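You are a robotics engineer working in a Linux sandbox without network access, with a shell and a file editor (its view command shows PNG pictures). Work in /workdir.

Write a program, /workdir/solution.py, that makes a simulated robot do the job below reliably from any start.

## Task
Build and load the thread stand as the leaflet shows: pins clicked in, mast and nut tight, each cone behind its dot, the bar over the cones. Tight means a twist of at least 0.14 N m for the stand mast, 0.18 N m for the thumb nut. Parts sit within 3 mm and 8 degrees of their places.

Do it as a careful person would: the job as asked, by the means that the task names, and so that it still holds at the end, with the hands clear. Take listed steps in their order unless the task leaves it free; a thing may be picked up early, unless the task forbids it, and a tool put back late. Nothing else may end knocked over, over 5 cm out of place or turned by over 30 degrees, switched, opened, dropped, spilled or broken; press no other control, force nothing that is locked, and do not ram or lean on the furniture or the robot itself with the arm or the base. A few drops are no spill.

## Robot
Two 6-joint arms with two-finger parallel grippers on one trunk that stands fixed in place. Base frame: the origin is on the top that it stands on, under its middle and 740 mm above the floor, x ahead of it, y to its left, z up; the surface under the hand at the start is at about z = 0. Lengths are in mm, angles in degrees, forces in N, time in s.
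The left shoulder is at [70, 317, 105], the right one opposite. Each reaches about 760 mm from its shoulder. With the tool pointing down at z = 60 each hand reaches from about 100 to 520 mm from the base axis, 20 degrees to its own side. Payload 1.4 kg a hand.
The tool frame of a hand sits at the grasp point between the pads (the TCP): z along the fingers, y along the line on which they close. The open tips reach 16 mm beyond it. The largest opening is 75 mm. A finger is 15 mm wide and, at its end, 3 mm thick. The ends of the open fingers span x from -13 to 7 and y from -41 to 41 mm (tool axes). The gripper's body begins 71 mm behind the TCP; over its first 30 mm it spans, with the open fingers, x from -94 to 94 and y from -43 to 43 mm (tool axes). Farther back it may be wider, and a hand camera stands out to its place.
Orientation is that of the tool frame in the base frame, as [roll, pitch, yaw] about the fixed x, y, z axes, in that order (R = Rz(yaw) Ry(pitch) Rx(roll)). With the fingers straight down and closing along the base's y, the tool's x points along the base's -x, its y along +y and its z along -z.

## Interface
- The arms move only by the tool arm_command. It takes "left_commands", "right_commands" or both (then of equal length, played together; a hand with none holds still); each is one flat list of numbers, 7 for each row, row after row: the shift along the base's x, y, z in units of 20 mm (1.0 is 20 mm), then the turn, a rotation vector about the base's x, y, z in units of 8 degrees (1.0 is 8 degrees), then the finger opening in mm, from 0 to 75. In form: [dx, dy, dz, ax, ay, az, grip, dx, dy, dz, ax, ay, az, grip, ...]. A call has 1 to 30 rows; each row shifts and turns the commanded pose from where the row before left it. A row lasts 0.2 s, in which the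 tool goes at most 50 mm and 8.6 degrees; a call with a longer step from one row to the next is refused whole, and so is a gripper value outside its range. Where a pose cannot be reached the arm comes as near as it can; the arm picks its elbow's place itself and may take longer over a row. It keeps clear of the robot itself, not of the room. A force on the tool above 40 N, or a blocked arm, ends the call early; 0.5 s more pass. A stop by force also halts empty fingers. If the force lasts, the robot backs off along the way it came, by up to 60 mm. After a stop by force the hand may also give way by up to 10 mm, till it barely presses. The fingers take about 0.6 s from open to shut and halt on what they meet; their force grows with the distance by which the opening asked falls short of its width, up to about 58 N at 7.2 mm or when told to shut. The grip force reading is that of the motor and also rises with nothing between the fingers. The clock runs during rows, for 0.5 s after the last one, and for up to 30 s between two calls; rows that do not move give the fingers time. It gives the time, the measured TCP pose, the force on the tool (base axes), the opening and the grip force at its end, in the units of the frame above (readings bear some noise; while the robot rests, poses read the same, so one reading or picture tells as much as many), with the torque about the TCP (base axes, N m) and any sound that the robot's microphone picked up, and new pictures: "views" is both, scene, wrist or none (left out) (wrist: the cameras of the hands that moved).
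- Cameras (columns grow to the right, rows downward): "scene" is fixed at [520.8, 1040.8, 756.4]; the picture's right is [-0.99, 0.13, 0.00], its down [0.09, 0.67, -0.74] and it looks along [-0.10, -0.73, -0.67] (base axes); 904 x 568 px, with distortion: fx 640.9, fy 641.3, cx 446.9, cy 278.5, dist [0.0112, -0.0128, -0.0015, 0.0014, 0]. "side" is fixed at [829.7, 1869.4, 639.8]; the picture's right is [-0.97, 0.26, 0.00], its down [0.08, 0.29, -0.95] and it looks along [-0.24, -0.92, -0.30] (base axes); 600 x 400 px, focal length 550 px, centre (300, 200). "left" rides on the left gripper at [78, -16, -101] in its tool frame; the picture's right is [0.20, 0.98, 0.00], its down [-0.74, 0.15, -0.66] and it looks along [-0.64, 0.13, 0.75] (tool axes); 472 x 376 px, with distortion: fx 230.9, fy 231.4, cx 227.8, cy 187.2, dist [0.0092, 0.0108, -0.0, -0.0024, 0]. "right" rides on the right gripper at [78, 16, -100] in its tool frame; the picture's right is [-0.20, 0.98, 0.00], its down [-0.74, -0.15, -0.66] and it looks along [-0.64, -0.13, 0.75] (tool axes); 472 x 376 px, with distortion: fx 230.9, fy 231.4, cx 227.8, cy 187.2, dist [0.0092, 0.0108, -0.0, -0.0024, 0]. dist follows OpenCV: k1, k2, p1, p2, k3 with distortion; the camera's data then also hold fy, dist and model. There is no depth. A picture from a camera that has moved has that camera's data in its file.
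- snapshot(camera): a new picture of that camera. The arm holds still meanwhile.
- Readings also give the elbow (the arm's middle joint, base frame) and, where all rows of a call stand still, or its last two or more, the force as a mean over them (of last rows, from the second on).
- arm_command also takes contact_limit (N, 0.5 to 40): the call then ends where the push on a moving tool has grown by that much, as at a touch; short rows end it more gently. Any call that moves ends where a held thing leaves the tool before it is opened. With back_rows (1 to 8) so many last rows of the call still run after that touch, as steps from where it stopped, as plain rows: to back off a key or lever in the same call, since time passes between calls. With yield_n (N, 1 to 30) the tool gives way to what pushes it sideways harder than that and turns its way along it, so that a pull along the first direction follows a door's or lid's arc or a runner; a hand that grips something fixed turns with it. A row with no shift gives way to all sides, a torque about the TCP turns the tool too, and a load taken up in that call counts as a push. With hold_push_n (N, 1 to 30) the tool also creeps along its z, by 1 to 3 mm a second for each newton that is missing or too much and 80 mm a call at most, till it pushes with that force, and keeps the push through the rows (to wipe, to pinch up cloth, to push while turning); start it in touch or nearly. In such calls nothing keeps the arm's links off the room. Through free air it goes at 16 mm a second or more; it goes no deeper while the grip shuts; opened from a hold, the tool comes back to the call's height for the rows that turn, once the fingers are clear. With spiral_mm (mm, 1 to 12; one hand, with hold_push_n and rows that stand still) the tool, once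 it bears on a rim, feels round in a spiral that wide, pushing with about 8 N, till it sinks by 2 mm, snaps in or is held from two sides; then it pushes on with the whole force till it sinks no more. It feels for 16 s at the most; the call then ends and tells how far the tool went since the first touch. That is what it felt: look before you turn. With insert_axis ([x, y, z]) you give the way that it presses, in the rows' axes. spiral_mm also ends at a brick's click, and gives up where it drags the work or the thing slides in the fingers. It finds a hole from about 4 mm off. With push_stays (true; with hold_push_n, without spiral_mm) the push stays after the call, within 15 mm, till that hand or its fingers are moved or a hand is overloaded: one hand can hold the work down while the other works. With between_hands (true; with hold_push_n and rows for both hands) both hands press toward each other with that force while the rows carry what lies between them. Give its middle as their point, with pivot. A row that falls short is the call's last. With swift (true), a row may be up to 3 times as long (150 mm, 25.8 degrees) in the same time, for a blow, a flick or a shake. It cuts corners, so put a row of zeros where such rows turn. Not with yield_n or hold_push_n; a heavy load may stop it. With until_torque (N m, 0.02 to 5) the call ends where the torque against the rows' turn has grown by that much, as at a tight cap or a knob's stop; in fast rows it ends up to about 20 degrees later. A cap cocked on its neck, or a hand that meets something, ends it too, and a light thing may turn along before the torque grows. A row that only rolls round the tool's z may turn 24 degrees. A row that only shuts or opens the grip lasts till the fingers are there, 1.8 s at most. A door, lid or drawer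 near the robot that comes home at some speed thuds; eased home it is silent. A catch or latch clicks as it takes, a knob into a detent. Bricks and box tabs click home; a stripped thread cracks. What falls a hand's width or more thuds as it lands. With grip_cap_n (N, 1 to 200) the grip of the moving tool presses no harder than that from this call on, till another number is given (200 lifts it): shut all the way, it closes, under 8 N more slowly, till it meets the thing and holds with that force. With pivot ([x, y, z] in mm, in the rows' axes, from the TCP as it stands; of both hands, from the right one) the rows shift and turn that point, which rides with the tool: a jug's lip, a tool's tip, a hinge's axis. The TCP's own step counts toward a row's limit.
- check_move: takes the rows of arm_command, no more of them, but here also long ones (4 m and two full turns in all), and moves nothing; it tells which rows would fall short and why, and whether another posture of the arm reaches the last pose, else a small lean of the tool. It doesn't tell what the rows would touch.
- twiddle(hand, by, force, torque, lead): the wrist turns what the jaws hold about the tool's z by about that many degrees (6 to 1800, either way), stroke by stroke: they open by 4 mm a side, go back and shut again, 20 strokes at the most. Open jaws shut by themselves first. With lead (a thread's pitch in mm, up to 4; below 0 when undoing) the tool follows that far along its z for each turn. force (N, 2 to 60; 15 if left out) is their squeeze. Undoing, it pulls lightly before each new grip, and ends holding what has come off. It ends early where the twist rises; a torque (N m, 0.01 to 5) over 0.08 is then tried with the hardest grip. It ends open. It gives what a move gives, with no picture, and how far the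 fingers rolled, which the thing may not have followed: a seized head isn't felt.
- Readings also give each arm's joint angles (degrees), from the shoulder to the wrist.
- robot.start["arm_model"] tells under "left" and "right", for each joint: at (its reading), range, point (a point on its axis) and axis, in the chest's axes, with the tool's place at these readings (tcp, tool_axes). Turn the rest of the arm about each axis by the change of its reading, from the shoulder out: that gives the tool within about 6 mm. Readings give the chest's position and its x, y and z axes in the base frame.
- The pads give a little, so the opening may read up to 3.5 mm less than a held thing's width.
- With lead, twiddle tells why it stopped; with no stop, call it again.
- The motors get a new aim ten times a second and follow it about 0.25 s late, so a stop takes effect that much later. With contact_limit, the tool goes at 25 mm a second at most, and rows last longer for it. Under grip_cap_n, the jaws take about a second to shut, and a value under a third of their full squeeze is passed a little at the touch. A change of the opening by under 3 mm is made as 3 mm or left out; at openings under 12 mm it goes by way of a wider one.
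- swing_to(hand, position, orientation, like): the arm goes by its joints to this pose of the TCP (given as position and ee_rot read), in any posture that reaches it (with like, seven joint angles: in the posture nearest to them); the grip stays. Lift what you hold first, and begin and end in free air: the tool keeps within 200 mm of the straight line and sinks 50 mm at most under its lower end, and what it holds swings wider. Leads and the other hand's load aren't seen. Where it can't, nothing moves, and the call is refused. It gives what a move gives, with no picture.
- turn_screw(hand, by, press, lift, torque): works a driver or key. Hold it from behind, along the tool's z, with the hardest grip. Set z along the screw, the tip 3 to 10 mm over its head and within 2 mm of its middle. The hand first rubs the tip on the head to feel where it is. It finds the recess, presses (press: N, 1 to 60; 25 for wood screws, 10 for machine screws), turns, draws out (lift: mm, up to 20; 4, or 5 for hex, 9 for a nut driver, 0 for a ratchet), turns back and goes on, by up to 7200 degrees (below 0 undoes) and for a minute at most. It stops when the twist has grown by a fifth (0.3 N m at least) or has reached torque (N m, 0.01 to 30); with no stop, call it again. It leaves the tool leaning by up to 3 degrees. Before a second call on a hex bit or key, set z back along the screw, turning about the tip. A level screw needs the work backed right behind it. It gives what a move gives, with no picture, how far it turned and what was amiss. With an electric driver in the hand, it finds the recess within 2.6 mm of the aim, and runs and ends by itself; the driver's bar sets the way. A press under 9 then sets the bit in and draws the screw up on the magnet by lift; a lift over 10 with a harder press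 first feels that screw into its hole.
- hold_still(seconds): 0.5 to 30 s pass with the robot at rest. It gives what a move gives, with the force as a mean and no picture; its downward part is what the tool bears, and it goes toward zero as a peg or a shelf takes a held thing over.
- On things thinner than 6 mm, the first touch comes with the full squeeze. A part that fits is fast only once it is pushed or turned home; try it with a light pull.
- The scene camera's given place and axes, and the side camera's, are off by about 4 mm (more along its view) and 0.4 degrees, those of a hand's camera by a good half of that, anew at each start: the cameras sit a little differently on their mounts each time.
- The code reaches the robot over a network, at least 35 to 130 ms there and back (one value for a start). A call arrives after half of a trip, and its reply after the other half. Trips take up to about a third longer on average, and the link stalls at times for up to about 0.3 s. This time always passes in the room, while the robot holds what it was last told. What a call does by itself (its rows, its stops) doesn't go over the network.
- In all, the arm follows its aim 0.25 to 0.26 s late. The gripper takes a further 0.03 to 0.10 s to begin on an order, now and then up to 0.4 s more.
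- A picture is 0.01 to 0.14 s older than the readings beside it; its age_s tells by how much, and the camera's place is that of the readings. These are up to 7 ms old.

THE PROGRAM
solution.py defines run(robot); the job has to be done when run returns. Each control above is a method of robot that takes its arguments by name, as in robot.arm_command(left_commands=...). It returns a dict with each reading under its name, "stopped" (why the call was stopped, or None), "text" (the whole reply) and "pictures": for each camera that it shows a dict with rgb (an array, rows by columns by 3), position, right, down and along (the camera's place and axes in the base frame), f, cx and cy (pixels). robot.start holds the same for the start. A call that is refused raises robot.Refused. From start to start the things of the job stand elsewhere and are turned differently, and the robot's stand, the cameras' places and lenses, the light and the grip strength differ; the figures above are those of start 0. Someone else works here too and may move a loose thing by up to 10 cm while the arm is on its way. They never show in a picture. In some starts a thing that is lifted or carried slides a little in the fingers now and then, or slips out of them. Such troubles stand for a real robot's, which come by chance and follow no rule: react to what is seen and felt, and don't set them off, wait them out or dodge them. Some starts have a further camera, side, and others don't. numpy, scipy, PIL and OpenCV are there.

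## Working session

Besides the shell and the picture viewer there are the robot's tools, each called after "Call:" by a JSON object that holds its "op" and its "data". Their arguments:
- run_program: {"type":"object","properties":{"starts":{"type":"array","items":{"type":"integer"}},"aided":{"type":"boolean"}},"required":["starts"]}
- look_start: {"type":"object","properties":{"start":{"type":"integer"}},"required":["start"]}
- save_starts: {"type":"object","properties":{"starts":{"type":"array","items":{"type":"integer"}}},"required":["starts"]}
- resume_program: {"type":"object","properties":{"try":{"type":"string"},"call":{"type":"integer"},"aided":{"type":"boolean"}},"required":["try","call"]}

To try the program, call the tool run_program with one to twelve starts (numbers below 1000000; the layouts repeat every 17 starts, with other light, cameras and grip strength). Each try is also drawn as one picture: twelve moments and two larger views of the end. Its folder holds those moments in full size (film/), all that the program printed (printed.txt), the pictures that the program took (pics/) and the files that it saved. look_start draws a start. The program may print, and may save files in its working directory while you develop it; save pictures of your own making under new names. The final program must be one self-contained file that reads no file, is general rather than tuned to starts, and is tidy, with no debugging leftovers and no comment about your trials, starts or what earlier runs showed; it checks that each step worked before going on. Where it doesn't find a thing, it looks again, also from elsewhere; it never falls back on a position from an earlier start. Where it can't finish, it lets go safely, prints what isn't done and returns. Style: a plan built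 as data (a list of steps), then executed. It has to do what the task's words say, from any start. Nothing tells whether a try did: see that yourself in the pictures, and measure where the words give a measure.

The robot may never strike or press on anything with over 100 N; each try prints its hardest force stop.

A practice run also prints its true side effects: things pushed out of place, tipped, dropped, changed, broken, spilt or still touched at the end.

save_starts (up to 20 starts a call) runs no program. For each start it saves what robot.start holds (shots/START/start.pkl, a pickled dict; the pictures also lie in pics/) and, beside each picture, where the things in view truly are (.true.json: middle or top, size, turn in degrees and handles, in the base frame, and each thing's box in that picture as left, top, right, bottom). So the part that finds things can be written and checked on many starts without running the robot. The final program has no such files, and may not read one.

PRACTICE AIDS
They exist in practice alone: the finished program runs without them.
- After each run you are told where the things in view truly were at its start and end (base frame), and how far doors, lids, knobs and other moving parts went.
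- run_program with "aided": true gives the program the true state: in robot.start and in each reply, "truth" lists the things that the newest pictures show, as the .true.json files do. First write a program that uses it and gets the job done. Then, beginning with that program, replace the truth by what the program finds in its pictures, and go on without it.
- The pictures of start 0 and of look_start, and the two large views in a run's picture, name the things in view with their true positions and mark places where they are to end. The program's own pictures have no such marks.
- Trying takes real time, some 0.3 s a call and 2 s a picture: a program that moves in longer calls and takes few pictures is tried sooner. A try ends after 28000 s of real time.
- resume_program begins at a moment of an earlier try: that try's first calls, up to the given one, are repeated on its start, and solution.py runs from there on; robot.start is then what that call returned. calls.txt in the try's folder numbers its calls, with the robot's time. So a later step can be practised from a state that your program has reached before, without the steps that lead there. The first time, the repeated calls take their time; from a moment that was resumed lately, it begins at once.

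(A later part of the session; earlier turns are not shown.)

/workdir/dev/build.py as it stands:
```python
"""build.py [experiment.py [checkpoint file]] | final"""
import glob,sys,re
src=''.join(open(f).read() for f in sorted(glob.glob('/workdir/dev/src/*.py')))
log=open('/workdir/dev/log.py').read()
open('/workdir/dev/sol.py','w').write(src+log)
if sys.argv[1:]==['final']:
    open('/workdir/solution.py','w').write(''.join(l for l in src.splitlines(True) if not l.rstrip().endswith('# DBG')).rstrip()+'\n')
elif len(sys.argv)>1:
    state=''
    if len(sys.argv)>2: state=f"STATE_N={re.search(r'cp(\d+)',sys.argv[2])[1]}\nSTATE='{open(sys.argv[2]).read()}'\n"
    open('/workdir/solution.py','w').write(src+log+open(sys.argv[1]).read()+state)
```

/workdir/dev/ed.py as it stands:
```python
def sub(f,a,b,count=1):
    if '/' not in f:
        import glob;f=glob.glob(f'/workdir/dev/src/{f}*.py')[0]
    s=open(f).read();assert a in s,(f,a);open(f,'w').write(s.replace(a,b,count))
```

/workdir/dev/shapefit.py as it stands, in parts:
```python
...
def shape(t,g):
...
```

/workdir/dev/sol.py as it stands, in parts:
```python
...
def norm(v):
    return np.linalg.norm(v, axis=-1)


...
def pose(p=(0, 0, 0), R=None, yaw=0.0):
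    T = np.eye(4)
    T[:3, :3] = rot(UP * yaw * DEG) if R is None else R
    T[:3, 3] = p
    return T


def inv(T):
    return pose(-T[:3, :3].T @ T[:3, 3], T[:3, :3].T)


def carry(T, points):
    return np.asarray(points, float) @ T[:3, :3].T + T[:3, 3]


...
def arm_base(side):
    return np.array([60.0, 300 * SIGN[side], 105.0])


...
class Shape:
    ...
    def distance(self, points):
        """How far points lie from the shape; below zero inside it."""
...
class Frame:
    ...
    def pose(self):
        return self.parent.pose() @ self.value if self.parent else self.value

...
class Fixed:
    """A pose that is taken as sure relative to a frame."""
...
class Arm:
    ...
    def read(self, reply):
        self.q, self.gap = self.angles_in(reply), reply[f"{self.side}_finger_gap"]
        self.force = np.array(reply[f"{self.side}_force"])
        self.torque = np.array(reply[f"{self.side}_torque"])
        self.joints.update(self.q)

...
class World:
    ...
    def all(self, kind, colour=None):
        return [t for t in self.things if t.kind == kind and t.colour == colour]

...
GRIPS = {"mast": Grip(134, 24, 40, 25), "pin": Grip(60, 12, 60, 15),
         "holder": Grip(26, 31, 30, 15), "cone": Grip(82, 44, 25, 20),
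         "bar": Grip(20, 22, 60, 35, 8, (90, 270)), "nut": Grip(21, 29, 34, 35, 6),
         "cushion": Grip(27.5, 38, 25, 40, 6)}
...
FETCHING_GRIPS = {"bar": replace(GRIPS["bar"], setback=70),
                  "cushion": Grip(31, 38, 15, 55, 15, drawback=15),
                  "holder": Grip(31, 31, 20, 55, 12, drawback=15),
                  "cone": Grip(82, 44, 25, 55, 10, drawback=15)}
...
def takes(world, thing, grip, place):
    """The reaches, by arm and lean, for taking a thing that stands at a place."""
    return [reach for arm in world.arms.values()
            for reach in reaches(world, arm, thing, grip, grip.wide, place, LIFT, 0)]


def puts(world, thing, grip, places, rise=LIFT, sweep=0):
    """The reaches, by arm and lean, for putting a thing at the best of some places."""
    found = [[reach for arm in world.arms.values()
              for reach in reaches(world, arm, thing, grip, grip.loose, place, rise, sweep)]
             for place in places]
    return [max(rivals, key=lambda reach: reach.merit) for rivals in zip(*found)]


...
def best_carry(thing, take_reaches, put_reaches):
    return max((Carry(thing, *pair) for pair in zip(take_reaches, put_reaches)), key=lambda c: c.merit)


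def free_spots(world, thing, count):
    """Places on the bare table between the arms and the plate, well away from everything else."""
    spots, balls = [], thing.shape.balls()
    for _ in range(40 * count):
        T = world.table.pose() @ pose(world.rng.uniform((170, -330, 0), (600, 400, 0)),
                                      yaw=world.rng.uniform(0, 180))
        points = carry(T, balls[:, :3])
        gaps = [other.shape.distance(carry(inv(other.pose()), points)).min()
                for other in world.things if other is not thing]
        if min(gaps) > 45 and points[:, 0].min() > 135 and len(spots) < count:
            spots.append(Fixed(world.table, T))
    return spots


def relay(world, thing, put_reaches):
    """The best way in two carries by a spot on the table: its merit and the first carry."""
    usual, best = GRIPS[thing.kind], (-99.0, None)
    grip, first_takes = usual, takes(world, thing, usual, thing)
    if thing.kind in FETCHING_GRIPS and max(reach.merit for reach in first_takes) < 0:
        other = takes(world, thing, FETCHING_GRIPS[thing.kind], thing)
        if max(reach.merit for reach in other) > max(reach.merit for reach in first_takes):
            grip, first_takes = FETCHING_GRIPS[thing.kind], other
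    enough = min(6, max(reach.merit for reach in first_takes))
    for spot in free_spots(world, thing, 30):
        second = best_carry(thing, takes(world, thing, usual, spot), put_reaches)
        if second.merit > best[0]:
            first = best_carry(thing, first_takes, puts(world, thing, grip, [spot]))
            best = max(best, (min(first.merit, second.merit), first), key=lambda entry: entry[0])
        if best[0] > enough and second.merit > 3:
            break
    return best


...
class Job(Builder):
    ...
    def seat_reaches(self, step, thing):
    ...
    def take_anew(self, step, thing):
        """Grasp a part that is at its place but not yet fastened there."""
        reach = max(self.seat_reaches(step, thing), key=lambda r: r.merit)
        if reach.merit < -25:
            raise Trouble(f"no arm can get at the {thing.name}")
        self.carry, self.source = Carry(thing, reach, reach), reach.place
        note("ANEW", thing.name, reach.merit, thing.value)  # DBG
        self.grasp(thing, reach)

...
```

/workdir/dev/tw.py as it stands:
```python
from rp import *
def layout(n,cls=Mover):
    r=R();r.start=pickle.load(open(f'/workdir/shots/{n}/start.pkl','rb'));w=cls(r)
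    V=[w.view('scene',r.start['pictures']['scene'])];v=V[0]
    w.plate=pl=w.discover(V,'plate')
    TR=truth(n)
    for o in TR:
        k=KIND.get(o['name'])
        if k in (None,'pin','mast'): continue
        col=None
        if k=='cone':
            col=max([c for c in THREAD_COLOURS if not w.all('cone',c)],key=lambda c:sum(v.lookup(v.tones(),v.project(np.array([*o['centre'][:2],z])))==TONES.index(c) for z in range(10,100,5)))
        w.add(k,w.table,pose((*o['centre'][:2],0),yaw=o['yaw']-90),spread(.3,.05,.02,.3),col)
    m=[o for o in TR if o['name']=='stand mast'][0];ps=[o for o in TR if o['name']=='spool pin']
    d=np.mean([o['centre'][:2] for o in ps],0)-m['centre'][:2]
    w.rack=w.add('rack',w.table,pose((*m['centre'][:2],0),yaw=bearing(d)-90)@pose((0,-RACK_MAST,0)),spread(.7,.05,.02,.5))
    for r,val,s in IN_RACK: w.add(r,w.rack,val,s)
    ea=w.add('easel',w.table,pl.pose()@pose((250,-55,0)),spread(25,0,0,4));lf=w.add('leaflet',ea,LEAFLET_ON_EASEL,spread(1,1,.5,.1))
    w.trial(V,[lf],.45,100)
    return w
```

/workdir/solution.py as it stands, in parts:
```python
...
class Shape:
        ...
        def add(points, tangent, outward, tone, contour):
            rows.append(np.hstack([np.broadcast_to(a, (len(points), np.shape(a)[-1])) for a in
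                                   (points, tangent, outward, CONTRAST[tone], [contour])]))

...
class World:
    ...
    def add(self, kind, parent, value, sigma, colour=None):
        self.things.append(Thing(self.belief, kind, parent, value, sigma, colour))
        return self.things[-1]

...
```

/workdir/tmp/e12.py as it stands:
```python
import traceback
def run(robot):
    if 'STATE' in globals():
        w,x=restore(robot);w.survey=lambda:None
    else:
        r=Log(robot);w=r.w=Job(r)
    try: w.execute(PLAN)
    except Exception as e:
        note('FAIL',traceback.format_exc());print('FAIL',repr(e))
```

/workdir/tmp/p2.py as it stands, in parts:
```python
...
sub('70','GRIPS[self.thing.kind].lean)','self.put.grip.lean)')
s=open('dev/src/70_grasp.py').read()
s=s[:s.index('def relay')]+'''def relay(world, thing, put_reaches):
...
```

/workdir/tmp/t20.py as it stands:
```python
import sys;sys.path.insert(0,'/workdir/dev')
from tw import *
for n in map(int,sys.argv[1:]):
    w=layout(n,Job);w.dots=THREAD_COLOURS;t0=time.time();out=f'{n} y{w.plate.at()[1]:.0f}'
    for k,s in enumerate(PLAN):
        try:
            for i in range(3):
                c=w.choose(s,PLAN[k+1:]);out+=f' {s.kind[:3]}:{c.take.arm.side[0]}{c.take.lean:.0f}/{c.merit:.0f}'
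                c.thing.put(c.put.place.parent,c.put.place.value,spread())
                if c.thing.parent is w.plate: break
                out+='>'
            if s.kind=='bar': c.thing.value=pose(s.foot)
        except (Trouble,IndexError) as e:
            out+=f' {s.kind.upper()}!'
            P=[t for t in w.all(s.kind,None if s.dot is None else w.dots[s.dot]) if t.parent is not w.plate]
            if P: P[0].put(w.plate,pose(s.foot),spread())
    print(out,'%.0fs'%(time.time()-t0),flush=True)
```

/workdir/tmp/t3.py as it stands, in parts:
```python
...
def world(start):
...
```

```bash
cd /workdir && cat > tmp/p3.py <<'E'
import sys,re;sys.path.insert(0,'dev')
from ed import sub
s=open('dev/src/70_grasp.py').read()
a=s.index('def free_spots');b=s.index('def relay')
s=s[:a]+'''def free_spots(world, thing, arms):
    """Places on the bare table within reach of some arms, well away from everything else."""
    balls = thing.shape.balls()
    for _ in range(3000):
        T = world.table.pose() @ pose(world.rng.uniform((170, -400, 0), (600, 400, 0)),
                                      yaw=world.rng.uniform(0, 180))
        points = carry(T, balls[:, :3])
        if (points[:, 0].min() > 135 and all(norm(T[:3, 3] - arm_base(a.side)) < 600 for a in arms)
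                and all(other.shape.distance(carry(inv(other.pose()), points)).min() > 35
                        for other in world.things if other is not thing)):
            yield Fixed(world.table, T)


'''+s[b:]
a=s.index('def relay')
s=s[:a]+'''def best_reach(options):
    return max(options, key=lambda reach: reach.merit)


def relay(world, thing, put_reaches):
    """The best way in two carries by a spot on the table: its merit and the first carry."""
    usual, best = GRIPS[thing.kind], (-99.0, None)
    first_takes = takes(world, thing, usual, thing)
    if thing.kind in FETCHING_GRIPS and best_reach(first_takes).merit < 0:
        first_takes = max(first_takes, takes(world, thing, FETCHING_GRIPS[thing.kind], thing),
                          key=lambda options: best_reach(options).merit)
    take, put = best_reach(first_takes), best_reach(put_reaches)
    if min(take.merit, put.merit) < -50:
        return best
    for spot in itertools.islice(free_spots(world, thing, (take.arm, put.arm)), 30):
        second = best_carry(thing, takes(world, thing, usual, spot), put_reaches)
        if second.merit > best[0]:
            first = best_carry(thing, first_takes, puts(world, thing, take.grip, [spot]))
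            best = max(best, (min(first.merit, second.merit), first), key=lambda entry: entry[0])
        if best[0] > min(5, take.merit - 2, put.merit - 2):
            break
    return best


'''
open('dev/src/70_grasp.py','w').write(s)
sub('70','return [max(rivals, key=lambda reach: reach.merit) for rivals in zip(*found)]','return [best_reach(rivals) for rivals in zip(*found)]')
sub('90','max(self.seat_reaches(step, thing), key=lambda r: r.merit)','best_reach(self.seat_reaches(step, thing))')
E
python3 tmp/p3.py; python3 dev/build.py && (OMP_NUM_THREADS=1 python3 tmp/t20.py 0 4 6 > tmp/a.txt & OMP_NUM_THREADS=1 python3 tmp/t20.py 10 12 13 > tmp/b.txt; wait; cat tmp/a.txt tmp/b.txt); python3 -m pyflakes dev/sol.py 2>&1 | head
```

```text
0 y199 mas:l25/4 pin:l15/4 pin:l10/3 pin:l15/2 pin:l15/4 hol:l30/5 hol:l10/2 hol:l15/4 hol:l35/4 con:l20/1 con:r45/3 con:l30/5 con:l20/6 bar:l35/4 nut:l35/7 cus:l55/-18> cus:l45/9 32s
4 y-105 mas:r25/4 pin:l15/4 pin:r15/3 pin:r55/1 pin:r15/4 hol:l15/6 hol:l45/3 hol:l5/5> hol:r5/3 hol:r15/6 con:r35/4> con:l35/3 con:r30/3 con:r30/5 con:r20/6 bar:r30/4 nut:r35/6 cus:r40/8 20s
6 y1 mas:l30/4 pin:l15/4 pin:l55/1 pin:r55/1 pin:r15/4 hol:l15/6 hol:l35/2 hol:l15/6> hol:r35/2 hol:l40/4 con:l40/3 con:r30/3 con:r45/3 con:r20/6 bar:l35/7 nut:r40/7 cus:r45/8 27s
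10 y-149 mas:r25/4 pin:r15/4 pin:r15/3 pin:r10/1 pin:r15/4 hol:l25/5 hol:r15/5 hol:r5/3 hol:r20/6 con:r40/4> con:l40/3 con:r30/3 con:r30/5 con:r20/6 bar:l35/6> bar:r35/7 nut:r35/7 cus:r45/9 16s
12 y-102 mas:r25/4 pin:l15/4 pin:r15/3 pin:r10/1 pin:r15/4 hol:l15/6 hol:l45/3 hol:r40/2 hol:r15/6 con:r20/6> con:l35/4 con:r30/3 con:r30/5 con:r20/6 bar:l35/6> bar:r35/7 NUT! cus:r45/9 15s
13 y-107 mas:r25/4 pin:l15/4 pin:r15/3 pin:r55/1 pin:r15/4 hol:l15/6 hol:r15/5 hol:r35/2 hol:r25/5 con:r40/4> con:l35/3 con:r30/3 con:r30/5 con:r20/6 bar:l40/4> bar:r35/7 nut:r35/7 cus:l45/8 15s
python3.13: No module named pyflakes
```

```bash
cd /workdir && cat > dev/lint.py <<'E'
import ast,sys,builtins,re,collections
src=open(sys.argv[1]).read();t=ast.parse(src)
defined=set(dir(builtins));attrs=set();used=collections.Counter()
for n in ast.walk(t):
    if isinstance(n,(ast.FunctionDef,ast.ClassDef)): defined.add(n.name);attrs.add(n.name)
    if isinstance(n,ast.Name) and not isinstance(n.ctx,ast.Load): defined.add(n.id);attrs.add(n.id)
    if isinstance(n,ast.arg): defined.add(n.arg)
    if isinstance(n,ast.alias): defined.add((n.asname or n.name).split('.')[0])
    if isinstance(n,ast.ExceptHandler) and n.name: defined.add(n.name)
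    if isinstance(n,ast.Attribute) and not isinstance(n.ctx,ast.Load): attrs.add(n.attr)
for n in ast.walk(t):
    if isinstance(n,ast.Name) and isinstance(n.ctx,ast.Load):
        used[n.id]+=1
        if n.id not in defined: print('undefined',n.id,n.lineno)
    if isinstance(n,ast.Attribute) and isinstance(n.ctx,ast.Load):
        used[n.attr]+=1
        if isinstance(n.value,ast.Name) and n.value.id in('self','arm','reach','thing','world','grip','step') and n.attr not in attrs: print('attr?',n.attr,n.lineno)
fn={n.name:n for c in t.body if isinstance(c,ast.ClassDef) for n in c.body if isinstance(n,ast.FunctionDef)}
top={n.name:n for n in t.body if isinstance(n,ast.FunctionDef)}
for n in ast.walk(t):
    if isinstance(n,ast.Call) and not any(isinstance(a,ast.Starred) for a in n.args):
        f,k=None,0
        if isinstance(n.func,ast.Attribute) and isinstance(n.func.value,ast.Name) and n.func.value.id=='self' and n.func.attr in fn: f,k=fn[n.func.attr],1
        if isinstance(n.func,ast.Name) and n.func.id in top: f=top[n.func.id]
        if f and not f.args.vararg and f.name not in('pose','balls','outline','tool','nudge'):
            hi=len(f.args.args)-k;lo=hi-len(f.args.defaults)
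            if len(n.args)>hi or len(n.args)+len(n.keywords)<lo: print('args?',f.name,n.lineno)
if len(sys.argv)>2:
    print('unused:',[a for a in attrs if not used[a] and not a.startswith('_')])
    print('long lines',[i+1 for i,l in enumerate(src.split('\n')) if len(l)>105])
E
python3 dev/build.py tmp/e12.py; python3 dev/lint.py solution.py
```

```text
undefined STATE_N 2378
undefined STATE 2378
```

Call:
{"op": "run_program", "data": {"starts": [0,4,5,6,7,8,9,10,11,12,13,14]}}

```text
start 0: the program ran to its end; ended at 751 s after 521 calls; force stops 0; side effects: none; picture: runs/020_start0/film.png
truly, at the start (base frame, mm): cone holder middle [445.0, 404.0, 20.0], turned -130.0 degrees; overlock cone middle [318.0, -1.0, 54.0], turned -139.0 degrees; cone holder middle [398.0, 628.0, 20.0], turned -33.0 degrees; overlock cone middle [222.0, 66.0, 54.0], turned -161.0 degrees; cone holder middle [634.0, 375.0, 20.0], turned -45.0 degrees; overlock cone middle [260.0, -102.0, 54.0], turned -154.0 degrees; cone holder middle [609.0, 518.0, 20.0], turned 154.0 degrees; overlock cone middle [128.0, 20.0, 54.0], turned -123.0 degrees; guide bar middle [126.0, 183.0, 5.0], turned -129.0 degrees; pin cushion middle [752.0, 439.0, 17.0], turned 7.0 degrees; spool pin middle [414.0, 479.0, 51.0], turned -143.0 degrees; spool pin middle [376.0, 450.0, 51.0], turned -143.0 degrees; spool pin middle [338.0, 421.0, 51.0], turned -143.0 degrees; spool pin middle [299.0, 392.0, 51.0], turned -143.0 degrees; stand mast middle [255.0, 358.0, 103.0], turned -143.0 degrees; thumb nut middle [347.0, 316.0, 9.0], turned -27.0 degrees
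truly, at the end (base frame, mm): cone holder middle [411.0, 144.0, 50.0], turned 109.0 degrees; overlock cone middle [547.0, 281.0, 88.0], turned -94.0 degrees; cone holder middle [355.0, 90.0, 50.0], turned -108.0 degrees; overlock cone middle [491.0, 227.0, 88.0], turned -176.0 degrees; cone holder middle [547.0, 281.0, 50.0], turned -62.0 degrees; overlock cone middle [411.0, 145.0, 88.0], turned -139.0 degrees; cone holder middle [492.0, 226.0, 50.0], turned 59.0 degrees; overlock cone middle [355.0, 90.0, 88.0], turned -78.0 degrees; guide bar middle [126.0, 183.0, 5.0], turned -129.0 degrees; pin cushion middle [752.0, 439.0, 17.0], turned 7.0 degrees; spool pin middle [356.0, 90.0, 57.0], turned 151.0 degrees; spool pin middle [492.0, 226.0, 57.0], turned 135.0 degrees; spool pin middle [547.0, 281.0, 57.0], turned -179.0 degrees; spool pin middle [410.0, 144.0, 57.0], turned 95.0 degrees; stand mast middle [451.0, 185.0, 123.0], turned -175.0 degrees; thumb nut middle [347.0, 316.0, 9.0], turned -27.0 degrees
Giving up: the left arm fell short (out of reach).
Not done: the bar at 0 mm along the row; the nut at 0 mm along the row; the cushion at 0 mm along the row

start 4: the program ran to its end; ended at 1169 s after 763 calls; force stops 0; side effects: none; picture: runs/020_start4/film.png
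truly, at the start (base frame, mm): cone holder middle [141.0, -79.0, 20.0], turned 170.0 degrees; overlock cone middle [486.0, -364.0, 54.0], turned -94.0 degrees; cone holder middle [437.0, 373.0, 20.0], turned 42.0 degrees; overlock cone middle [359.0, -351.0, 54.0], turned -101.0 degrees; cone holder middle [619.0, 176.0, 20.0], turned 57.0 degrees; overlock cone middle [486.0, -487.0, 54.0], turned -73.0 degrees; cone holder middle [158.0, 258.0, 20.0], turned -123.0 degrees; overlock cone middle [393.0, -452.0, 54.0], turned -98.0 degrees; guide bar middle [250.0, -306.0, 5.0], turned -95.0 degrees; pin cushion middle [411.0, 188.0, 17.0], turned 138.0 degrees; spool pin middle [280.0, 212.0, 51.0], turned -85.0 degrees; spool pin middle [284.0, 164.0, 51.0], turned -85.0 degrees; spool pin middle [288.0, 116.0, 51.0], turned -85.0 degrees; spool pin middle [292.0, 69.0, 51.0], turned -85.0 degrees; stand mast middle [297.0, 13.0, 103.0], turned -85.0 degrees; thumb nut middle [316.0, -55.0, 9.0], turned -64.0 degrees
truly, at the end (base frame, mm): cone holder middle [437.0, -235.0, 50.0], turned 110.0 degrees; overlock cone middle [438.0, 35.0, 88.0], turned -44.0 degrees; cone holder middle [438.0, 36.0, 50.0], turned 2.0 degrees; overlock cone middle [439.0, -43.0, 88.0], turned -21.0 degrees; cone holder middle [438.0, -42.0, 50.0], turned -4.0 degrees; overlock cone middle [437.0, -157.0, 88.0], turned 27.0 degrees; cone holder middle [438.0, -158.0, 50.0], turned 156.0 degrees; overlock cone middle [438.0, -235.0, 88.0], turned -68.0 degrees; guide bar middle [438.0, -101.0, 200.0], turned -90.0 degrees; pin cushion middle [383.0, -100.0, 33.0], turned 68.0 degrees; spool pin middle [438.0, 35.0, 57.0], turned -110.0 degrees; spool pin middle [438.0, -158.0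, 57.0], turned -149.0 degrees; spool pin middle [438.0, -235.0, 57.0], turned -140.0 degrees; stand mast middle [438.0, -100.0, 123.0], turned -110.0 degrees; thumb nut middle [438.0, -100.0, 214.0], turned -123.0 degrees; pin block middle [288.0, 112.0, 13.0], turned -85.0 degrees
The thread stand is built and loaded.

start 5: the program ran to its end; ended at 1504 s after 976 calls; force stops 0; side effects: none; picture: runs/020_start5/film.png
truly, at the start (base frame, mm): cone holder middle [169.0, -78.0, 20.0], turned 17.0 degrees; overlock cone middle [569.0, -320.0, 54.0], turned -79.0 degrees; cone holder middle [218.0, 361.0, 20.0], turned 58.0 degrees; overlock cone middle [388.0, -347.0, 54.0], turned -101.0 degrees; cone holder middle [422.0, 201.0, 20.0], turned 60.0 degrees; overlock cone middle [460.0, -487.0, 54.0], turned -125.0 degrees; cone holder middle [371.0, 302.0, 20.0], turned 164.0 degrees; overlock cone middle [339.0, -455.0, 54.0], turned -106.0 degrees; guide bar middle [233.0, -324.0, 5.0], turned -85.0 degrees; pin cushion middle [206.0, 103.0, 17.0], turned -180.0 degrees; spool pin middle [295.0, 196.0, 51.0], turned -96.0 degrees; spool pin middle [290.0, 149.0, 51.0], turned -96.0 degrees; spool pin middle [285.0, 101.0, 51.0], turned -96.0 degrees; spool pin middle [279.0, 53.0, 51.0], turned -96.0 degrees; stand mast middle [273.0, -3.0, 103.0], turned -96.0 degrees; thumb nut middle [265.0, -98.0, 9.0], turned -80.0 degrees
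truly, at the end (base frame, mm): cone holder middle [438.0, -235.0, 50.0], turned -43.0 degrees; overlock cone middle [437.0, 35.0, 88.0], turned -59.0 degrees; cone holder middle [438.0, 36.0, 50.0], turned -22.0 degrees; overlock cone middle [438.0, -41.0, 88.0], turned -64.0 degrees; cone holder middle [438.0, -158.0, 50.0], turned 59.0 degrees; overlock cone middle [438.0, -158.0, 88.0], turned -25.0 degrees; cone holder middle [438.0, -41.0, 50.0], turned 92.0 degrees; overlock cone middle [438.0, -234.0, 88.0], turned -66.0 degrees; guide bar middle [439.0, -99.0, 200.0], turned -87.0 degrees; pin cushion middle [384.0, -99.0, 33.0], turned 119.0 degrees; spool pin middle [438.0, 35.0, 57.0], turned -115.0 degrees; spool pin middle [438.0, -235.0, 57.0], turned -150.0 degrees; spool pin middle [438.0, -42.0, 57.0], turned -110.0 degrees; stand mast middle [438.0, -100.0, 123.0], turned -120.0 degrees; thumb nut middle [438.0, -100.0, 214.0], turned -164.0 degrees; stand base middle [420.0, -100.0, 21.0], turned -90.0 degrees
The thread stand is built and loaded.

start 6: the program ran to its end; ended at 1180 s after 818 calls; force stops 0; side effects: none; picture: runs/020_start6/film.png
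truly, at the start (base frame, mm): cone holder middle [419.0, 292.0, 20.0], turned -39.0 degrees; overlock cone middle [546.0, -251.0, 54.0], turned -72.0 degrees; cone holder middle [451.0, 402.0, 20.0], turned -113.0 degrees; overlock cone middle [344.0, -224.0, 54.0], turned -101.0 degrees; cone holder middle [518.0, 318.0, 20.0], turned 176.0 degrees; overlock cone middle [581.0, -357.0, 54.0], turned 34.0 degrees; cone holder middle [318.0, 442.0, 20.0], turned -102.0 degrees; overlock cone middle [396.0, -378.0, 54.0], turned 159.0 degrees; guide bar middle [257.0, -223.0, 5.0], turned -88.0 degrees; pin cushion middle [236.0, 309.0, 17.0], turned -133.0 degrees; spool pin middle [149.0, 165.0, 51.0], turned -80.0 degrees; spool pin middle [157.0, 118.0, 51.0], turned -80.0 degrees; spool pin middle [166.0, 71.0, 51.0], turned -80.0 degrees; spool pin middle [175.0, 23.0, 51.0], turned -80.0 degrees; stand mast middle [185.0, -32.0, 103.0], turned -80.0 degrees; thumb nut middle [315.0, -97.0, 9.0], turned 172.0 degrees
truly, at the end (base frame, mm): cone holder middle [438.0, 58.0, 50.0], turned -103.0 degrees; overlock cone middle [437.0, 134.0, 88.0], turned -31.0 degrees; cone holder middle [438.0, -57.0, 50.0], turned -138.0 degrees; overlock cone middle [439.0, 58.0, 88.0], turned -91.0 degrees; cone holder middle [438.0, 135.0, 50.0], turned 156.0 degrees; overlock cone middle [438.0, -58.0, 88.0], turned 114.0 degrees; cone holder middle [438.0, -135.0, 50.0], turned 177.0 degrees; overlock cone middle [438.0, -135.0, 88.0], turned -172.0 degrees; guide bar middle [438.0, 1.0, 200.0], turned -89.0 degrees; pin cushion middle [384.0, 0.0, 33.0], turned 147.0 degrees; spool pin middle [438.0, -135.0, 57.0], turned -140.0 degrees; spool pin middle [438.0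, 135.0, 57.0], turned -30.0 degrees; spool pin middle [438.0, 58.0, 57.0], turned -40.0 degrees; spool pin middle [438.0, -58.0, 57.0], turned -119.0 degrees; stand mast middle [438.0, 0.0, 123.0], turned -100.0 degrees; thumb nut middle [438.0, 0.0, 214.0], turned 156.0 degrees
The thread stand is built and loaded.

start 7: the program ran to its end; ended at 1073 s after 707 calls; force stops 0; side effects: none; picture: runs/020_start7/film.png
truly, at the start (base frame, mm): cone holder middle [347.0, 289.0, 20.0], turned 112.0 degrees; overlock cone middle [447.0, -348.0, 54.0], turned -77.0 degrees; cone holder middle [429.0, 132.0, 20.0], turned 24.0 degrees; overlock cone middle [328.0, -344.0, 54.0], turned -81.0 degrees; cone holder middle [550.0, 182.0, 20.0], turned 151.0 degrees; overlock cone middle [468.0, -442.0, 54.0], turned -108.0 degrees; cone holder middle [642.0, 287.0, 20.0], turned -127.0 degrees; overlock cone middle [375.0, -447.0, 54.0], turned -105.0 degrees; guide bar middle [197.0, -308.0, 5.0], turned -105.0 degrees; pin cushion middle [106.0, 153.0, 17.0], turned 120.0 degrees; spool pin middle [236.0, 199.0, 51.0], turned -82.0 degrees; spool pin middle [242.0, 152.0, 51.0], turned -82.0 degrees; spool pin middle [248.0, 104.0, 51.0], turned -82.0 degrees; spool pin middle [255.0, 57.0, 51.0], turned -82.0 degrees; stand mast middle [262.0, 1.0, 103.0], turned -82.0 degrees; thumb nut middle [310.0, -193.0, 9.0], turned -94.0 degrees
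truly, at the end (base frame, mm): cone holder middle [438.0, -158.0, 50.0], turned 63.0 degrees; overlock cone middle [439.0, 35.0, 88.0], turned -36.0 degrees; cone holder middle [439.0, -235.0, 50.0], turned -17.0 degrees; overlock cone middle [438.0, -42.0, 88.0], turned -41.0 degrees; cone holder middle [438.0, 35.0, 50.0], turned 130.0 degrees; overlock cone middle [438.0, -158.0, 88.0], turned -17.0 degrees; cone holder middle [438.0, -42.0, 50.0], turned 163.0 degrees; overlock cone middle [437.0, -235.0, 88.0], turned -74.0 degrees; guide bar middle [438.0, -100.0, 200.0], turned -90.0 degrees; pin cushion middle [384.0, -99.0, 33.0], turned 29.0 degrees; spool pin middle [438.0, -158.0, 57.0], turned -131.0 degrees; spool pin middle [438.0, 35.0, 57.0], turned -36.0 degrees; spool pin middle [438.0, -235.0, 57.0], turned -139.0 degrees; spool pin middle [438.0, -42.0, 57.0], turned -111.0 degrees; stand mast middle [438.0, -100.0, 123.0], turned -110.0 degrees; thumb nut middle [438.0, -100.0, 214.0], turned -133.0 degrees
The thread stand is built and loaded.

start 8: the program ran to its end; ended at 775 s after 574 calls; force stops 0; side effects: none; picture: runs/020_start8/film.png
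truly, at the start (base frame, mm): cone holder middle [274.0, 147.0, 20.0], turned 1.0 degrees; overlock cone middle [452.0, -244.0, 54.0], turned -85.0 degrees; cone holder middle [413.0, 436.0, 20.0], turned -77.0 degrees; overlock cone middle [345.0, -233.0, 54.0], turned -91.0 degrees; cone holder middle [591.0, 161.0, 20.0], turned -176.0 degrees; overlock cone middle [480.0, -376.0, 54.0], turned -92.0 degrees; cone holder middle [334.0, 328.0, 20.0], turned -54.0 degrees; overlock cone middle [347.0, -360.0, 54.0], turned -67.0 degrees; guide bar middle [252.0, -241.0, 5.0], turned 92.0 degrees; pin cushion middle [440.0, 278.0, 17.0], turned 134.0 degrees; spool pin middle [187.0, 140.0, 51.0], turned -100.0 degrees; spool pin middle [179.0, 93.0, 51.0], turned -100.0 degrees; spool pin middle [171.0, 46.0, 51.0], turned -100.0 degrees; spool pin middle [163.0, -2.0, 51.0], turned -100.0 degrees; stand mast middle [153.0, -57.0, 103.0], turned -100.0 degrees; thumb nut middle [304.0, -27.0, 9.0], turned -80.0 degrees
truly, at the end (base frame, mm): cone holder middle [438.0, -58.0, 50.0], turned 10.0 degrees; overlock cone middle [452.0, -244.0, 54.0], turned -85.0 degrees; cone holder middle [438.0, -136.0, 50.0], turned -148.0 degrees; overlock cone middle [438.0, 59.0, 88.0], turned -71.0 degrees; cone holder middle [438.0, 58.0, 50.0], turned -178.0 degrees; overlock cone middle [426.0, -299.0, 24.0], turned -91.0 degrees; cone holder middle [438.0, 135.0, 50.0], turned -85.0 degrees; overlock cone middle [347.0, -360.0, 54.0], turned -67.0 degrees; guide bar middle [252.0, -241.0, 5.0], turned 92.0 degrees; pin cushion middle [440.0, 278.0, 17.0], turned 134.0 degrees; spool pin middle [438.0, -135.0, 57.0], turned -147.0 degrees; spool pin middle [438.0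, -58.0, 57.0], turned -143.0 degrees; spool pin middle [438.0, 135.0, 57.0], turned -39.0 degrees; spool pin middle [438.0, 58.0, 57.0], turned -47.0 degrees; stand mast middle [438.0, 0.0, 123.0], turned -60.0 degrees; thumb nut middle [304.0, -27.0, 9.0], turned -80.0 degrees
Giving up: the red cone is nowhere to be found.
Not done: the cone at -58 mm along the row; the cone at 135 mm along the row; the cone at -135 mm along the row; the bar at 0 mm along the row; the nut at 0 mm along the row; the cushion at 0 mm along the row

start 9: the program ran to its end; ended at 1192 s after 751 calls; force stops 0; side effects: none; picture: runs/020_start9/film.png
truly, at the start (base frame, mm): cone holder middle [170.0, -14.0, 20.0], turned 32.0 degrees; overlock cone middle [440.0, -399.0, 54.0], turned -106.0 degrees; cone holder middle [503.0, 288.0, 20.0], turned 1.0 degrees; overlock cone middle [346.0, -378.0, 54.0], turned 100.0 degrees; cone holder middle [547.0, 112.0, 20.0], turned 16.0 degrees; overlock cone middle [537.0, -492.0, 54.0], turned -104.0 degrees; cone holder middle [453.0, 207.0, 20.0], turned -122.0 degrees; overlock cone middle [352.0, -527.0, 54.0], turned -128.0 degrees; guide bar middle [259.0, -350.0, 5.0], turned -89.0 degrees; pin cushion middle [378.0, 78.0, 17.0], turned -32.0 degrees; spool pin middle [268.0, 106.0, 51.0], turned -84.0 degrees; spool pin middle [274.0, 58.0, 51.0], turned -84.0 degrees; spool pin middle [279.0, 10.0, 51.0], turned -84.0 degrees; spool pin middle [285.0, -37.0, 51.0], turned -84.0 degrees; stand mast middle [291.0, -93.0, 103.0], turned -84.0 degrees; thumb nut middle [277.0, -159.0, 9.0], turned -115.0 degrees
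truly, at the end (base frame, mm): cone holder middle [438.0, -286.0, 50.0], turned -36.0 degrees; overlock cone middle [437.0, -16.0, 88.0], turned -63.0 degrees; cone holder middle [438.0, -92.0, 50.0], turned -69.0 degrees; overlock cone middle [439.0, -92.0, 88.0], turned 148.0 degrees; cone holder middle [438.0, -208.0, 50.0], turned 36.0 degrees; overlock cone middle [437.0, -208.0, 88.0], turned -9.0 degrees; cone holder middle [438.0, -15.0, 50.0], turned -153.0 degrees; overlock cone middle [438.0, -286.0, 88.0], turned -88.0 degrees; guide bar middle [438.0, -150.0, 200.0], turned 92.0 degrees; pin cushion middle [384.0, -149.0, 33.0], turned -52.0 degrees; spool pin middle [438.0, -285.0, 57.0], turned -140.0 degrees; spool pin middle [438.0, -208.0, 57.0], turned 140.0 degrees; spool pin middle [438.0, -15.0, 57.0], turned -131.0 degrees; spool pin middle [438.0, -92.0, 57.0], turned -69.0 degrees; stand mast middle [438.0, -150.0, 123.0], turned -100.0 degrees; thumb nut middle [438.0, -150.0, 214.0], turned -177.0 degrees
The thread stand is built and loaded.

start 10: the program ran to its end; ended at 1184 s after 782 calls; force stops 0; side effects: none; picture: runs/020_start10/film.png
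truly, at the start (base frame, mm): cone holder middle [164.0, 106.0, 20.0], turned 168.0 degrees; overlock cone middle [449.0, -395.0, 54.0], turned -135.0 degrees; cone holder middle [421.0, 93.0, 20.0], turned 31.0 degrees; overlock cone middle [358.0, -389.0, 54.0], turned -83.0 degrees; cone holder middle [176.0, -10.0, 20.0], turned 148.0 degrees; overlock cone middle [539.0, -473.0, 54.0], turned -87.0 degrees; cone holder middle [443.0, 279.0, 20.0], turned -125.0 degrees; overlock cone middle [346.0, -503.0, 54.0], turned -140.0 degrees; guide bar middle [169.0, -280.0, 5.0], turned -87.0 degrees; pin cushion middle [429.0, 171.0, 17.0], turned -87.0 degrees; spool pin middle [265.0, 100.0, 51.0], turned -90.0 degrees; spool pin middle [265.0, 52.0, 51.0], turned -90.0 degrees; spool pin middle [265.0, 4.0, 51.0], turned -90.0 degrees; spool pin middle [265.0, -44.0, 51.0], turned -90.0 degrees; stand mast middle [265.0, -100.0, 103.0], turned -90.0 degrees; thumb nut middle [254.0, -250.0, 9.0], turned -111.0 degrees
truly, at the end (base frame, mm): cone holder middle [438.0, -285.0, 50.0], turned 98.0 degrees; overlock cone middle [438.0, -16.0, 88.0], turned -85.0 degrees; cone holder middle [438.0, -207.0, 50.0], turned 51.0 degrees; overlock cone middle [438.0, -92.0, 88.0], turned -43.0 degrees; cone holder middle [438.0, -92.0, 50.0], turned 138.0 degrees; overlock cone middle [437.0, -208.0, 88.0], turned -7.0 degrees; cone holder middle [438.0, -15.0, 50.0], turned -166.0 degrees; overlock cone middle [438.0, -285.0, 88.0], turned -110.0 degrees; guide bar middle [438.0, -151.0, 200.0], turned -91.0 degrees; pin cushion middle [385.0, -150.0, 33.0], turned -128.0 degrees; spool pin middle [438.0, -208.0, 57.0], turned 140.0 degrees; spool pin middle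 [438.0, -15.0, 57.0], turned -134.0 degrees; spool pin middle [438.0, -92.0, 57.0], turned -80.0 degrees; stand mast middle [438.0, -150.0, 123.0], turned -110.0 degrees; thumb nut middle [438.0, -150.0, 214.0], turned -130.0 degrees; stand base middle [420.0, -150.0, 21.0], turned -90.0 degrees
The thread stand is built and loaded.

start 11: the program ran to its end; ended at 93 s after 33 calls; force stops 0; side effects: none; picture: runs/020_start11/film.png
truly, at the start (base frame, mm): cone holder middle [139.0, -9.0, 20.0], turned -107.0 degrees; overlock cone middle [459.0, -437.0, 54.0], turned -81.0 degrees; cone holder middle [415.0, 279.0, 20.0], turned -31.0 degrees; overlock cone middle [373.0, -445.0, 54.0], turned -91.0 degrees; cone holder middle [450.0, 74.0, 20.0], turned -97.0 degrees; overlock cone middle [577.0, -529.0, 54.0], turned -122.0 degrees; cone holder middle [171.0, 178.0, 20.0], turned -169.0 degrees; overlock cone middle [365.0, -528.0, 54.0], turned -58.0 degrees; guide bar middle [276.0, -410.0, 5.0], turned -95.0 degrees; pin cushion middle [430.0, 164.0, 17.0], turned -172.0 degrees; spool pin middle [272.0, 93.0, 51.0], turned -80.0 degrees; spool pin middle [280.0, 45.0, 51.0], turned -80.0 degrees; spool pin middle [289.0, -2.0, 51.0], turned -80.0 degrees; spool pin middle [297.0, -49.0, 51.0], turned -80.0 degrees; stand mast middle [307.0, -104.0, 103.0], turned -80.0 degrees; thumb nut middle [311.0, -179.0, 9.0], turned -120.0 degrees
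truly, at the end (base frame, mm): cone holder middle [139.0, -9.0, 20.0], turned -107.0 degrees; overlock cone middle [459.0, -437.0, 54.0], turned -81.0 degrees; cone holder middle [415.0, 279.0, 20.0], turned -31.0 degrees; overlock cone middle [373.0, -445.0, 54.0], turned -91.0 degrees; cone holder middle [450.0, 74.0, 20.0], turned -97.0 degrees; overlock cone middle [577.0, -529.0, 54.0], turned -122.0 degrees; overlock cone middle [365.0, -528.0, 54.0], turned -58.0 degrees; guide bar middle [276.0, -410.0, 5.0], turned -95.0 degrees; pin cushion middle [430.0, 164.0, 17.0], turned -172.0 degrees; spool pin middle [272.0, 93.0, 51.0], turned -80.0 degrees; spool pin middle [280.0, 45.0, 51.0], turned -80.0 degrees; spool pin middle [289.0, -2.0, 51.0], turned -80.0 degrees; spool pin middle [297.0, -49.0, 51.0], turned -80.0 degrees; stand mast middle [307.0, -104.0, 103.0], turned -80.0 degrees; thumb nut middle [311.0, -179.0, 9.0], turned -120.0 degrees; stand base middle [420.0, -200.0, 21.0], turned -90.0 degrees
Giving up: could not find: ['rack', 'holder', 'holder', 'holder', 'holder', 'cone', 'cone', 'cone', 'cone', 'bar', 'nut', 'cushion'].
Not done: the mast at 0 mm along the row; the pin at 135 mm along the row; the pin at 58 mm along the row; the pin at -58 mm along the row; the pin at -135 mm along the row; the holder at 135 mm along the row; the holder at 58 mm along the row; the holder at -58 mm along the row; the holder at -135 mm along the row; the cone at 58 mm along the row; the cone at -58 mm along the row; the cone at 135 mm along the row; the cone at -135 mm along the row; the bar at 0 mm along the row; the nut at 0 mm along the row; the cushion at 0 mm along the row

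start 12: the program ran to its end; ended at 76 s after 33 calls; force stops 0; side effects: none; picture: runs/020_start12/film.png
truly, at the start (base frame, mm): cone holder middle [69.0, 91.0, 20.0], turned 38.0 degrees; overlock cone middle [481.0, -337.0, 54.0], turned -123.0 degrees; cone holder middle [356.0, 317.0, 20.0], turned 63.0 degrees; overlock cone middle [327.0, -326.0, 54.0], turned -97.0 degrees; cone holder middle [437.0, 181.0, 20.0], turned 75.0 degrees; overlock cone middle [467.0, -457.0, 54.0], turned -82.0 degrees; cone holder middle [572.0, 247.0, 20.0], turned -132.0 degrees; overlock cone middle [359.0, -431.0, 54.0], turned 77.0 degrees; guide bar middle [163.0, -243.0, 5.0], turned -85.0 degrees; pin cushion middle [209.0, 233.0, 17.0], turned 67.0 degrees; spool pin middle [294.0, 137.0, 51.0], turned -89.0 degrees; spool pin middle [296.0, 89.0, 51.0], turned -89.0 degrees; spool pin middle [297.0, 41.0, 51.0], turned -89.0 degrees; spool pin middle [298.0, -7.0, 51.0], turned -89.0 degrees; stand mast middle [299.0, -63.0, 103.0], turned -89.0 degrees; stand base middle [420.0, -100.0, 21.0], turned -90.0 degrees
truly, at the end (base frame, mm): cone holder middle [69.0, 91.0, 20.0], turned 38.0 degrees; overlock cone middle [481.0, -337.0, 54.0], turned -123.0 degrees; cone holder middle [356.0, 317.0, 20.0], turned 63.0 degrees; overlock cone middle [327.0, -326.0, 54.0], turned -97.0 degrees; cone holder middle [437.0, 181.0, 20.0], turned 75.0 degrees; overlock cone middle [467.0, -457.0, 54.0], turned -82.0 degrees; cone holder middle [572.0, 247.0, 20.0], turned -132.0 degrees; overlock cone middle [359.0, -431.0, 54.0], turned 77.0 degrees; guide bar middle [163.0, -243.0, 5.0], turned -85.0 degrees; pin cushion middle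 [209.0, 233.0, 17.0], turned 67.0 degrees; spool pin middle [294.0, 137.0, 51.0], turned -89.0 degrees; spool pin middle [296.0, 89.0, 51.0], turned -89.0 degrees; spool pin middle [297.0, 41.0, 51.0], turned -89.0 degrees; spool pin middle [298.0, -7.0, 51.0], turned -89.0 degrees; stand mast middle [299.0, -63.0, 103.0], turned -89.0 degrees; thumb nut middle [276.0, -173.0, 9.0], turned -90.0 degrees
Giving up: could not find: ['holder'].
Not done: the mast at 0 mm along the row; the pin at 135 mm along the row; the pin at 58 mm along the row; the pin at -58 mm along the row; the pin at -135 mm along the row; the holder at 135 mm along the row; the holder at 58 mm along the row; the holder at -58 mm along the row; the holder at -135 mm along the row; the cone at 58 mm along the row; the cone at -58 mm along the row; the cone at 135 mm along the row; the cone at -135 mm along the row; the bar at 0 mm along the row; the nut at 0 mm along the row; the cushion at 0 mm along the row

start 13: the program ran to its end; ended at 1294 s after 813 calls; force stops 0; side effects: none; picture: runs/020_start13/film.png
truly, at the start (base frame, mm): cone holder middle [181.0, 242.0, 20.0], turned -132.0 degrees; overlock cone middle [461.0, -330.0, 54.0], turned -100.0 degrees; cone holder middle [183.0, -89.0, 20.0], turned -126.0 degrees; overlock cone middle [354.0, -360.0, 54.0], turned -110.0 degrees; cone holder middle [513.0, 166.0, 20.0], turned -89.0 degrees; overlock cone middle [557.0, -418.0, 54.0], turned -107.0 degrees; cone holder middle [389.0, 177.0, 20.0], turned -148.0 degrees; overlock cone middle [397.0, -460.0, 54.0], turned -91.0 degrees; guide bar middle [193.0, -311.0, 5.0], turned -92.0 degrees; pin cushion middle [406.0, 367.0, 17.0],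 turned 142.0 degrees; spool pin middle [287.0, 171.0, 51.0], turned -90.0 degrees; spool pin middle [287.0, 123.0, 51.0], turned -90.0 degrees; spool pin middle [288.0, 75.0, 51.0], turned -90.0 degrees; spool pin middle [288.0, 27.0, 51.0], turned -90.0 degrees; stand mast middle [289.0, -29.0, 103.0], turned -90.0 degrees; thumb nut middle [286.0, -222.0, 9.0], turned -71.0 degrees
truly, at the end (base frame, mm): cone holder middle [438.0, -235.0, 50.0], turned 169.0 degrees; overlock cone middle [438.0, 35.0, 88.0], turned -60.0 degrees; cone holder middle [439.0, -42.0, 50.0], turned -123.0 degrees; overlock cone middle [439.0, -42.0, 88.0], turned -50.0 degrees; cone holder middle [438.0, 35.0, 50.0], turned -109.0 degrees; overlock cone middle [438.0, -158.0, 88.0], turned -26.0 degrees; cone holder middle [438.0, -158.0, 50.0], turned -141.0 degrees; overlock cone middle [438.0, -236.0, 88.0], turned -60.0 degrees; guide bar middle [439.0, -100.0, 200.0], turned -90.0 degrees; pin cushion middle [383.0, -100.0, 33.0], turned 122.0 degrees; spool pin middle [438.0, -158.0, 57.0], turned -151.0 degrees; spool pin middle [438.0, -235.0, 57.0], turned -139.0 degrees; spool pin middle [438.0, -42.0, 57.0], turned -109.0 degrees; spool pin middle [438.0, 35.0, 57.0], turned -69.0 degrees; stand mast middle [438.0, -100.0, 123.0], turned -110.0 degrees; thumb nut middle [438.0, -100.0, 214.0], turned -103.0 degrees
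The thread stand is built and loaded.

start 14: the program ran to its end; ended at 543 s after 344 calls; force stops 0; side effects: none; picture: runs/020_start14/film.png
truly, at the start (base frame, mm): cone holder middle [197.0, -9.0, 20.0], turned -150.0 degrees; overlock cone middle [464.0, -462.0, 54.0], turned -102.0 degrees; cone holder middle [125.0, 165.0, 20.0], turned 40.0 degrees; overlock cone middle [368.0, -452.0, 54.0], turned 109.0 degrees; cone holder middle [437.0, 69.0, 20.0], turned 134.0 degrees; overlock cone middle [438.0, -565.0, 54.0], turned -86.0 degrees; cone holder middle [609.0, 137.0, 20.0], turned 179.0 degrees; overlock cone middle [349.0, -549.0, 54.0], turned -107.0 degrees; guide bar middle [205.0, -416.0, 5.0], turned -83.0 degrees; pin cushion middle [303.0, 217.0, 17.0], turned 23.0 degrees; spool pin middle [310.0, 104.0, 51.0], turned -91.0 degrees; spool pin middle [309.0, 56.0, 51.0], turned -91.0 degrees; spool pin middle [309.0, 8.0, 51.0], turned -91.0 degrees; spool pin middle [308.0, -40.0, 51.0], turned -91.0 degrees; stand mast middle [307.0, -96.0, 103.0], turned -91.0 degrees; thumb nut middle [303.0, -249.0, 9.0], turned -70.0 degrees
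truly, at the end (base frame, mm): cone holder middle [197.0, -9.0, 20.0], turned -150.0 degrees; overlock cone middle [464.0, -462.0, 54.0], turned -102.0 degrees; cone holder middle [125.0, 165.0, 20.0], turned 40.0 degrees; overlock cone middle [368.0, -452.0, 54.0], turned 109.0 degrees; cone holder middle [438.0, -142.0, 50.0], turned 142.0 degrees; overlock cone middle [438.0, -565.0, 54.0], turned -86.0 degrees; cone holder middle [438.0, -65.0, 50.0], turned 161.0 degrees; overlock cone middle [349.0, -549.0, 54.0], turned -107.0 degrees; guide bar middle [205.0, -416.0, 5.0], turned -83.0 degrees; pin cushion middle [303.0, 217.0, 17.0], turned 23.0 degrees; spool pin middle [438.0, -335.0, 57.0], turned -150.0 degrees; spool pin middle [438.0, -258.0, 57.0], turned 140.0 degrees; spool pin middle [438.0, -65.0, 57.0], turned -143.0 degrees; spool pin middle [438.0, -142.0, 57.0], turned -81.0 degrees; stand mast middle [438.0, -200.0, 123.0], turned -123.0 degrees; thumb nut middle [303.0, -249.0, 9.0], turned -70.0 degrees
Giving up: the right arm fell short (out of reach).
Not done: the holder at -58 mm along the row; the holder at -135 mm along the row; the cone at 58 mm along the row; the cone at -58 mm along the row; the cone at 135 mm along the row; the cone at -135 mm along the row; the bar at 0 mm along the row; the nut at 0 mm along the row; the cushion at 0 mm along the row
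```

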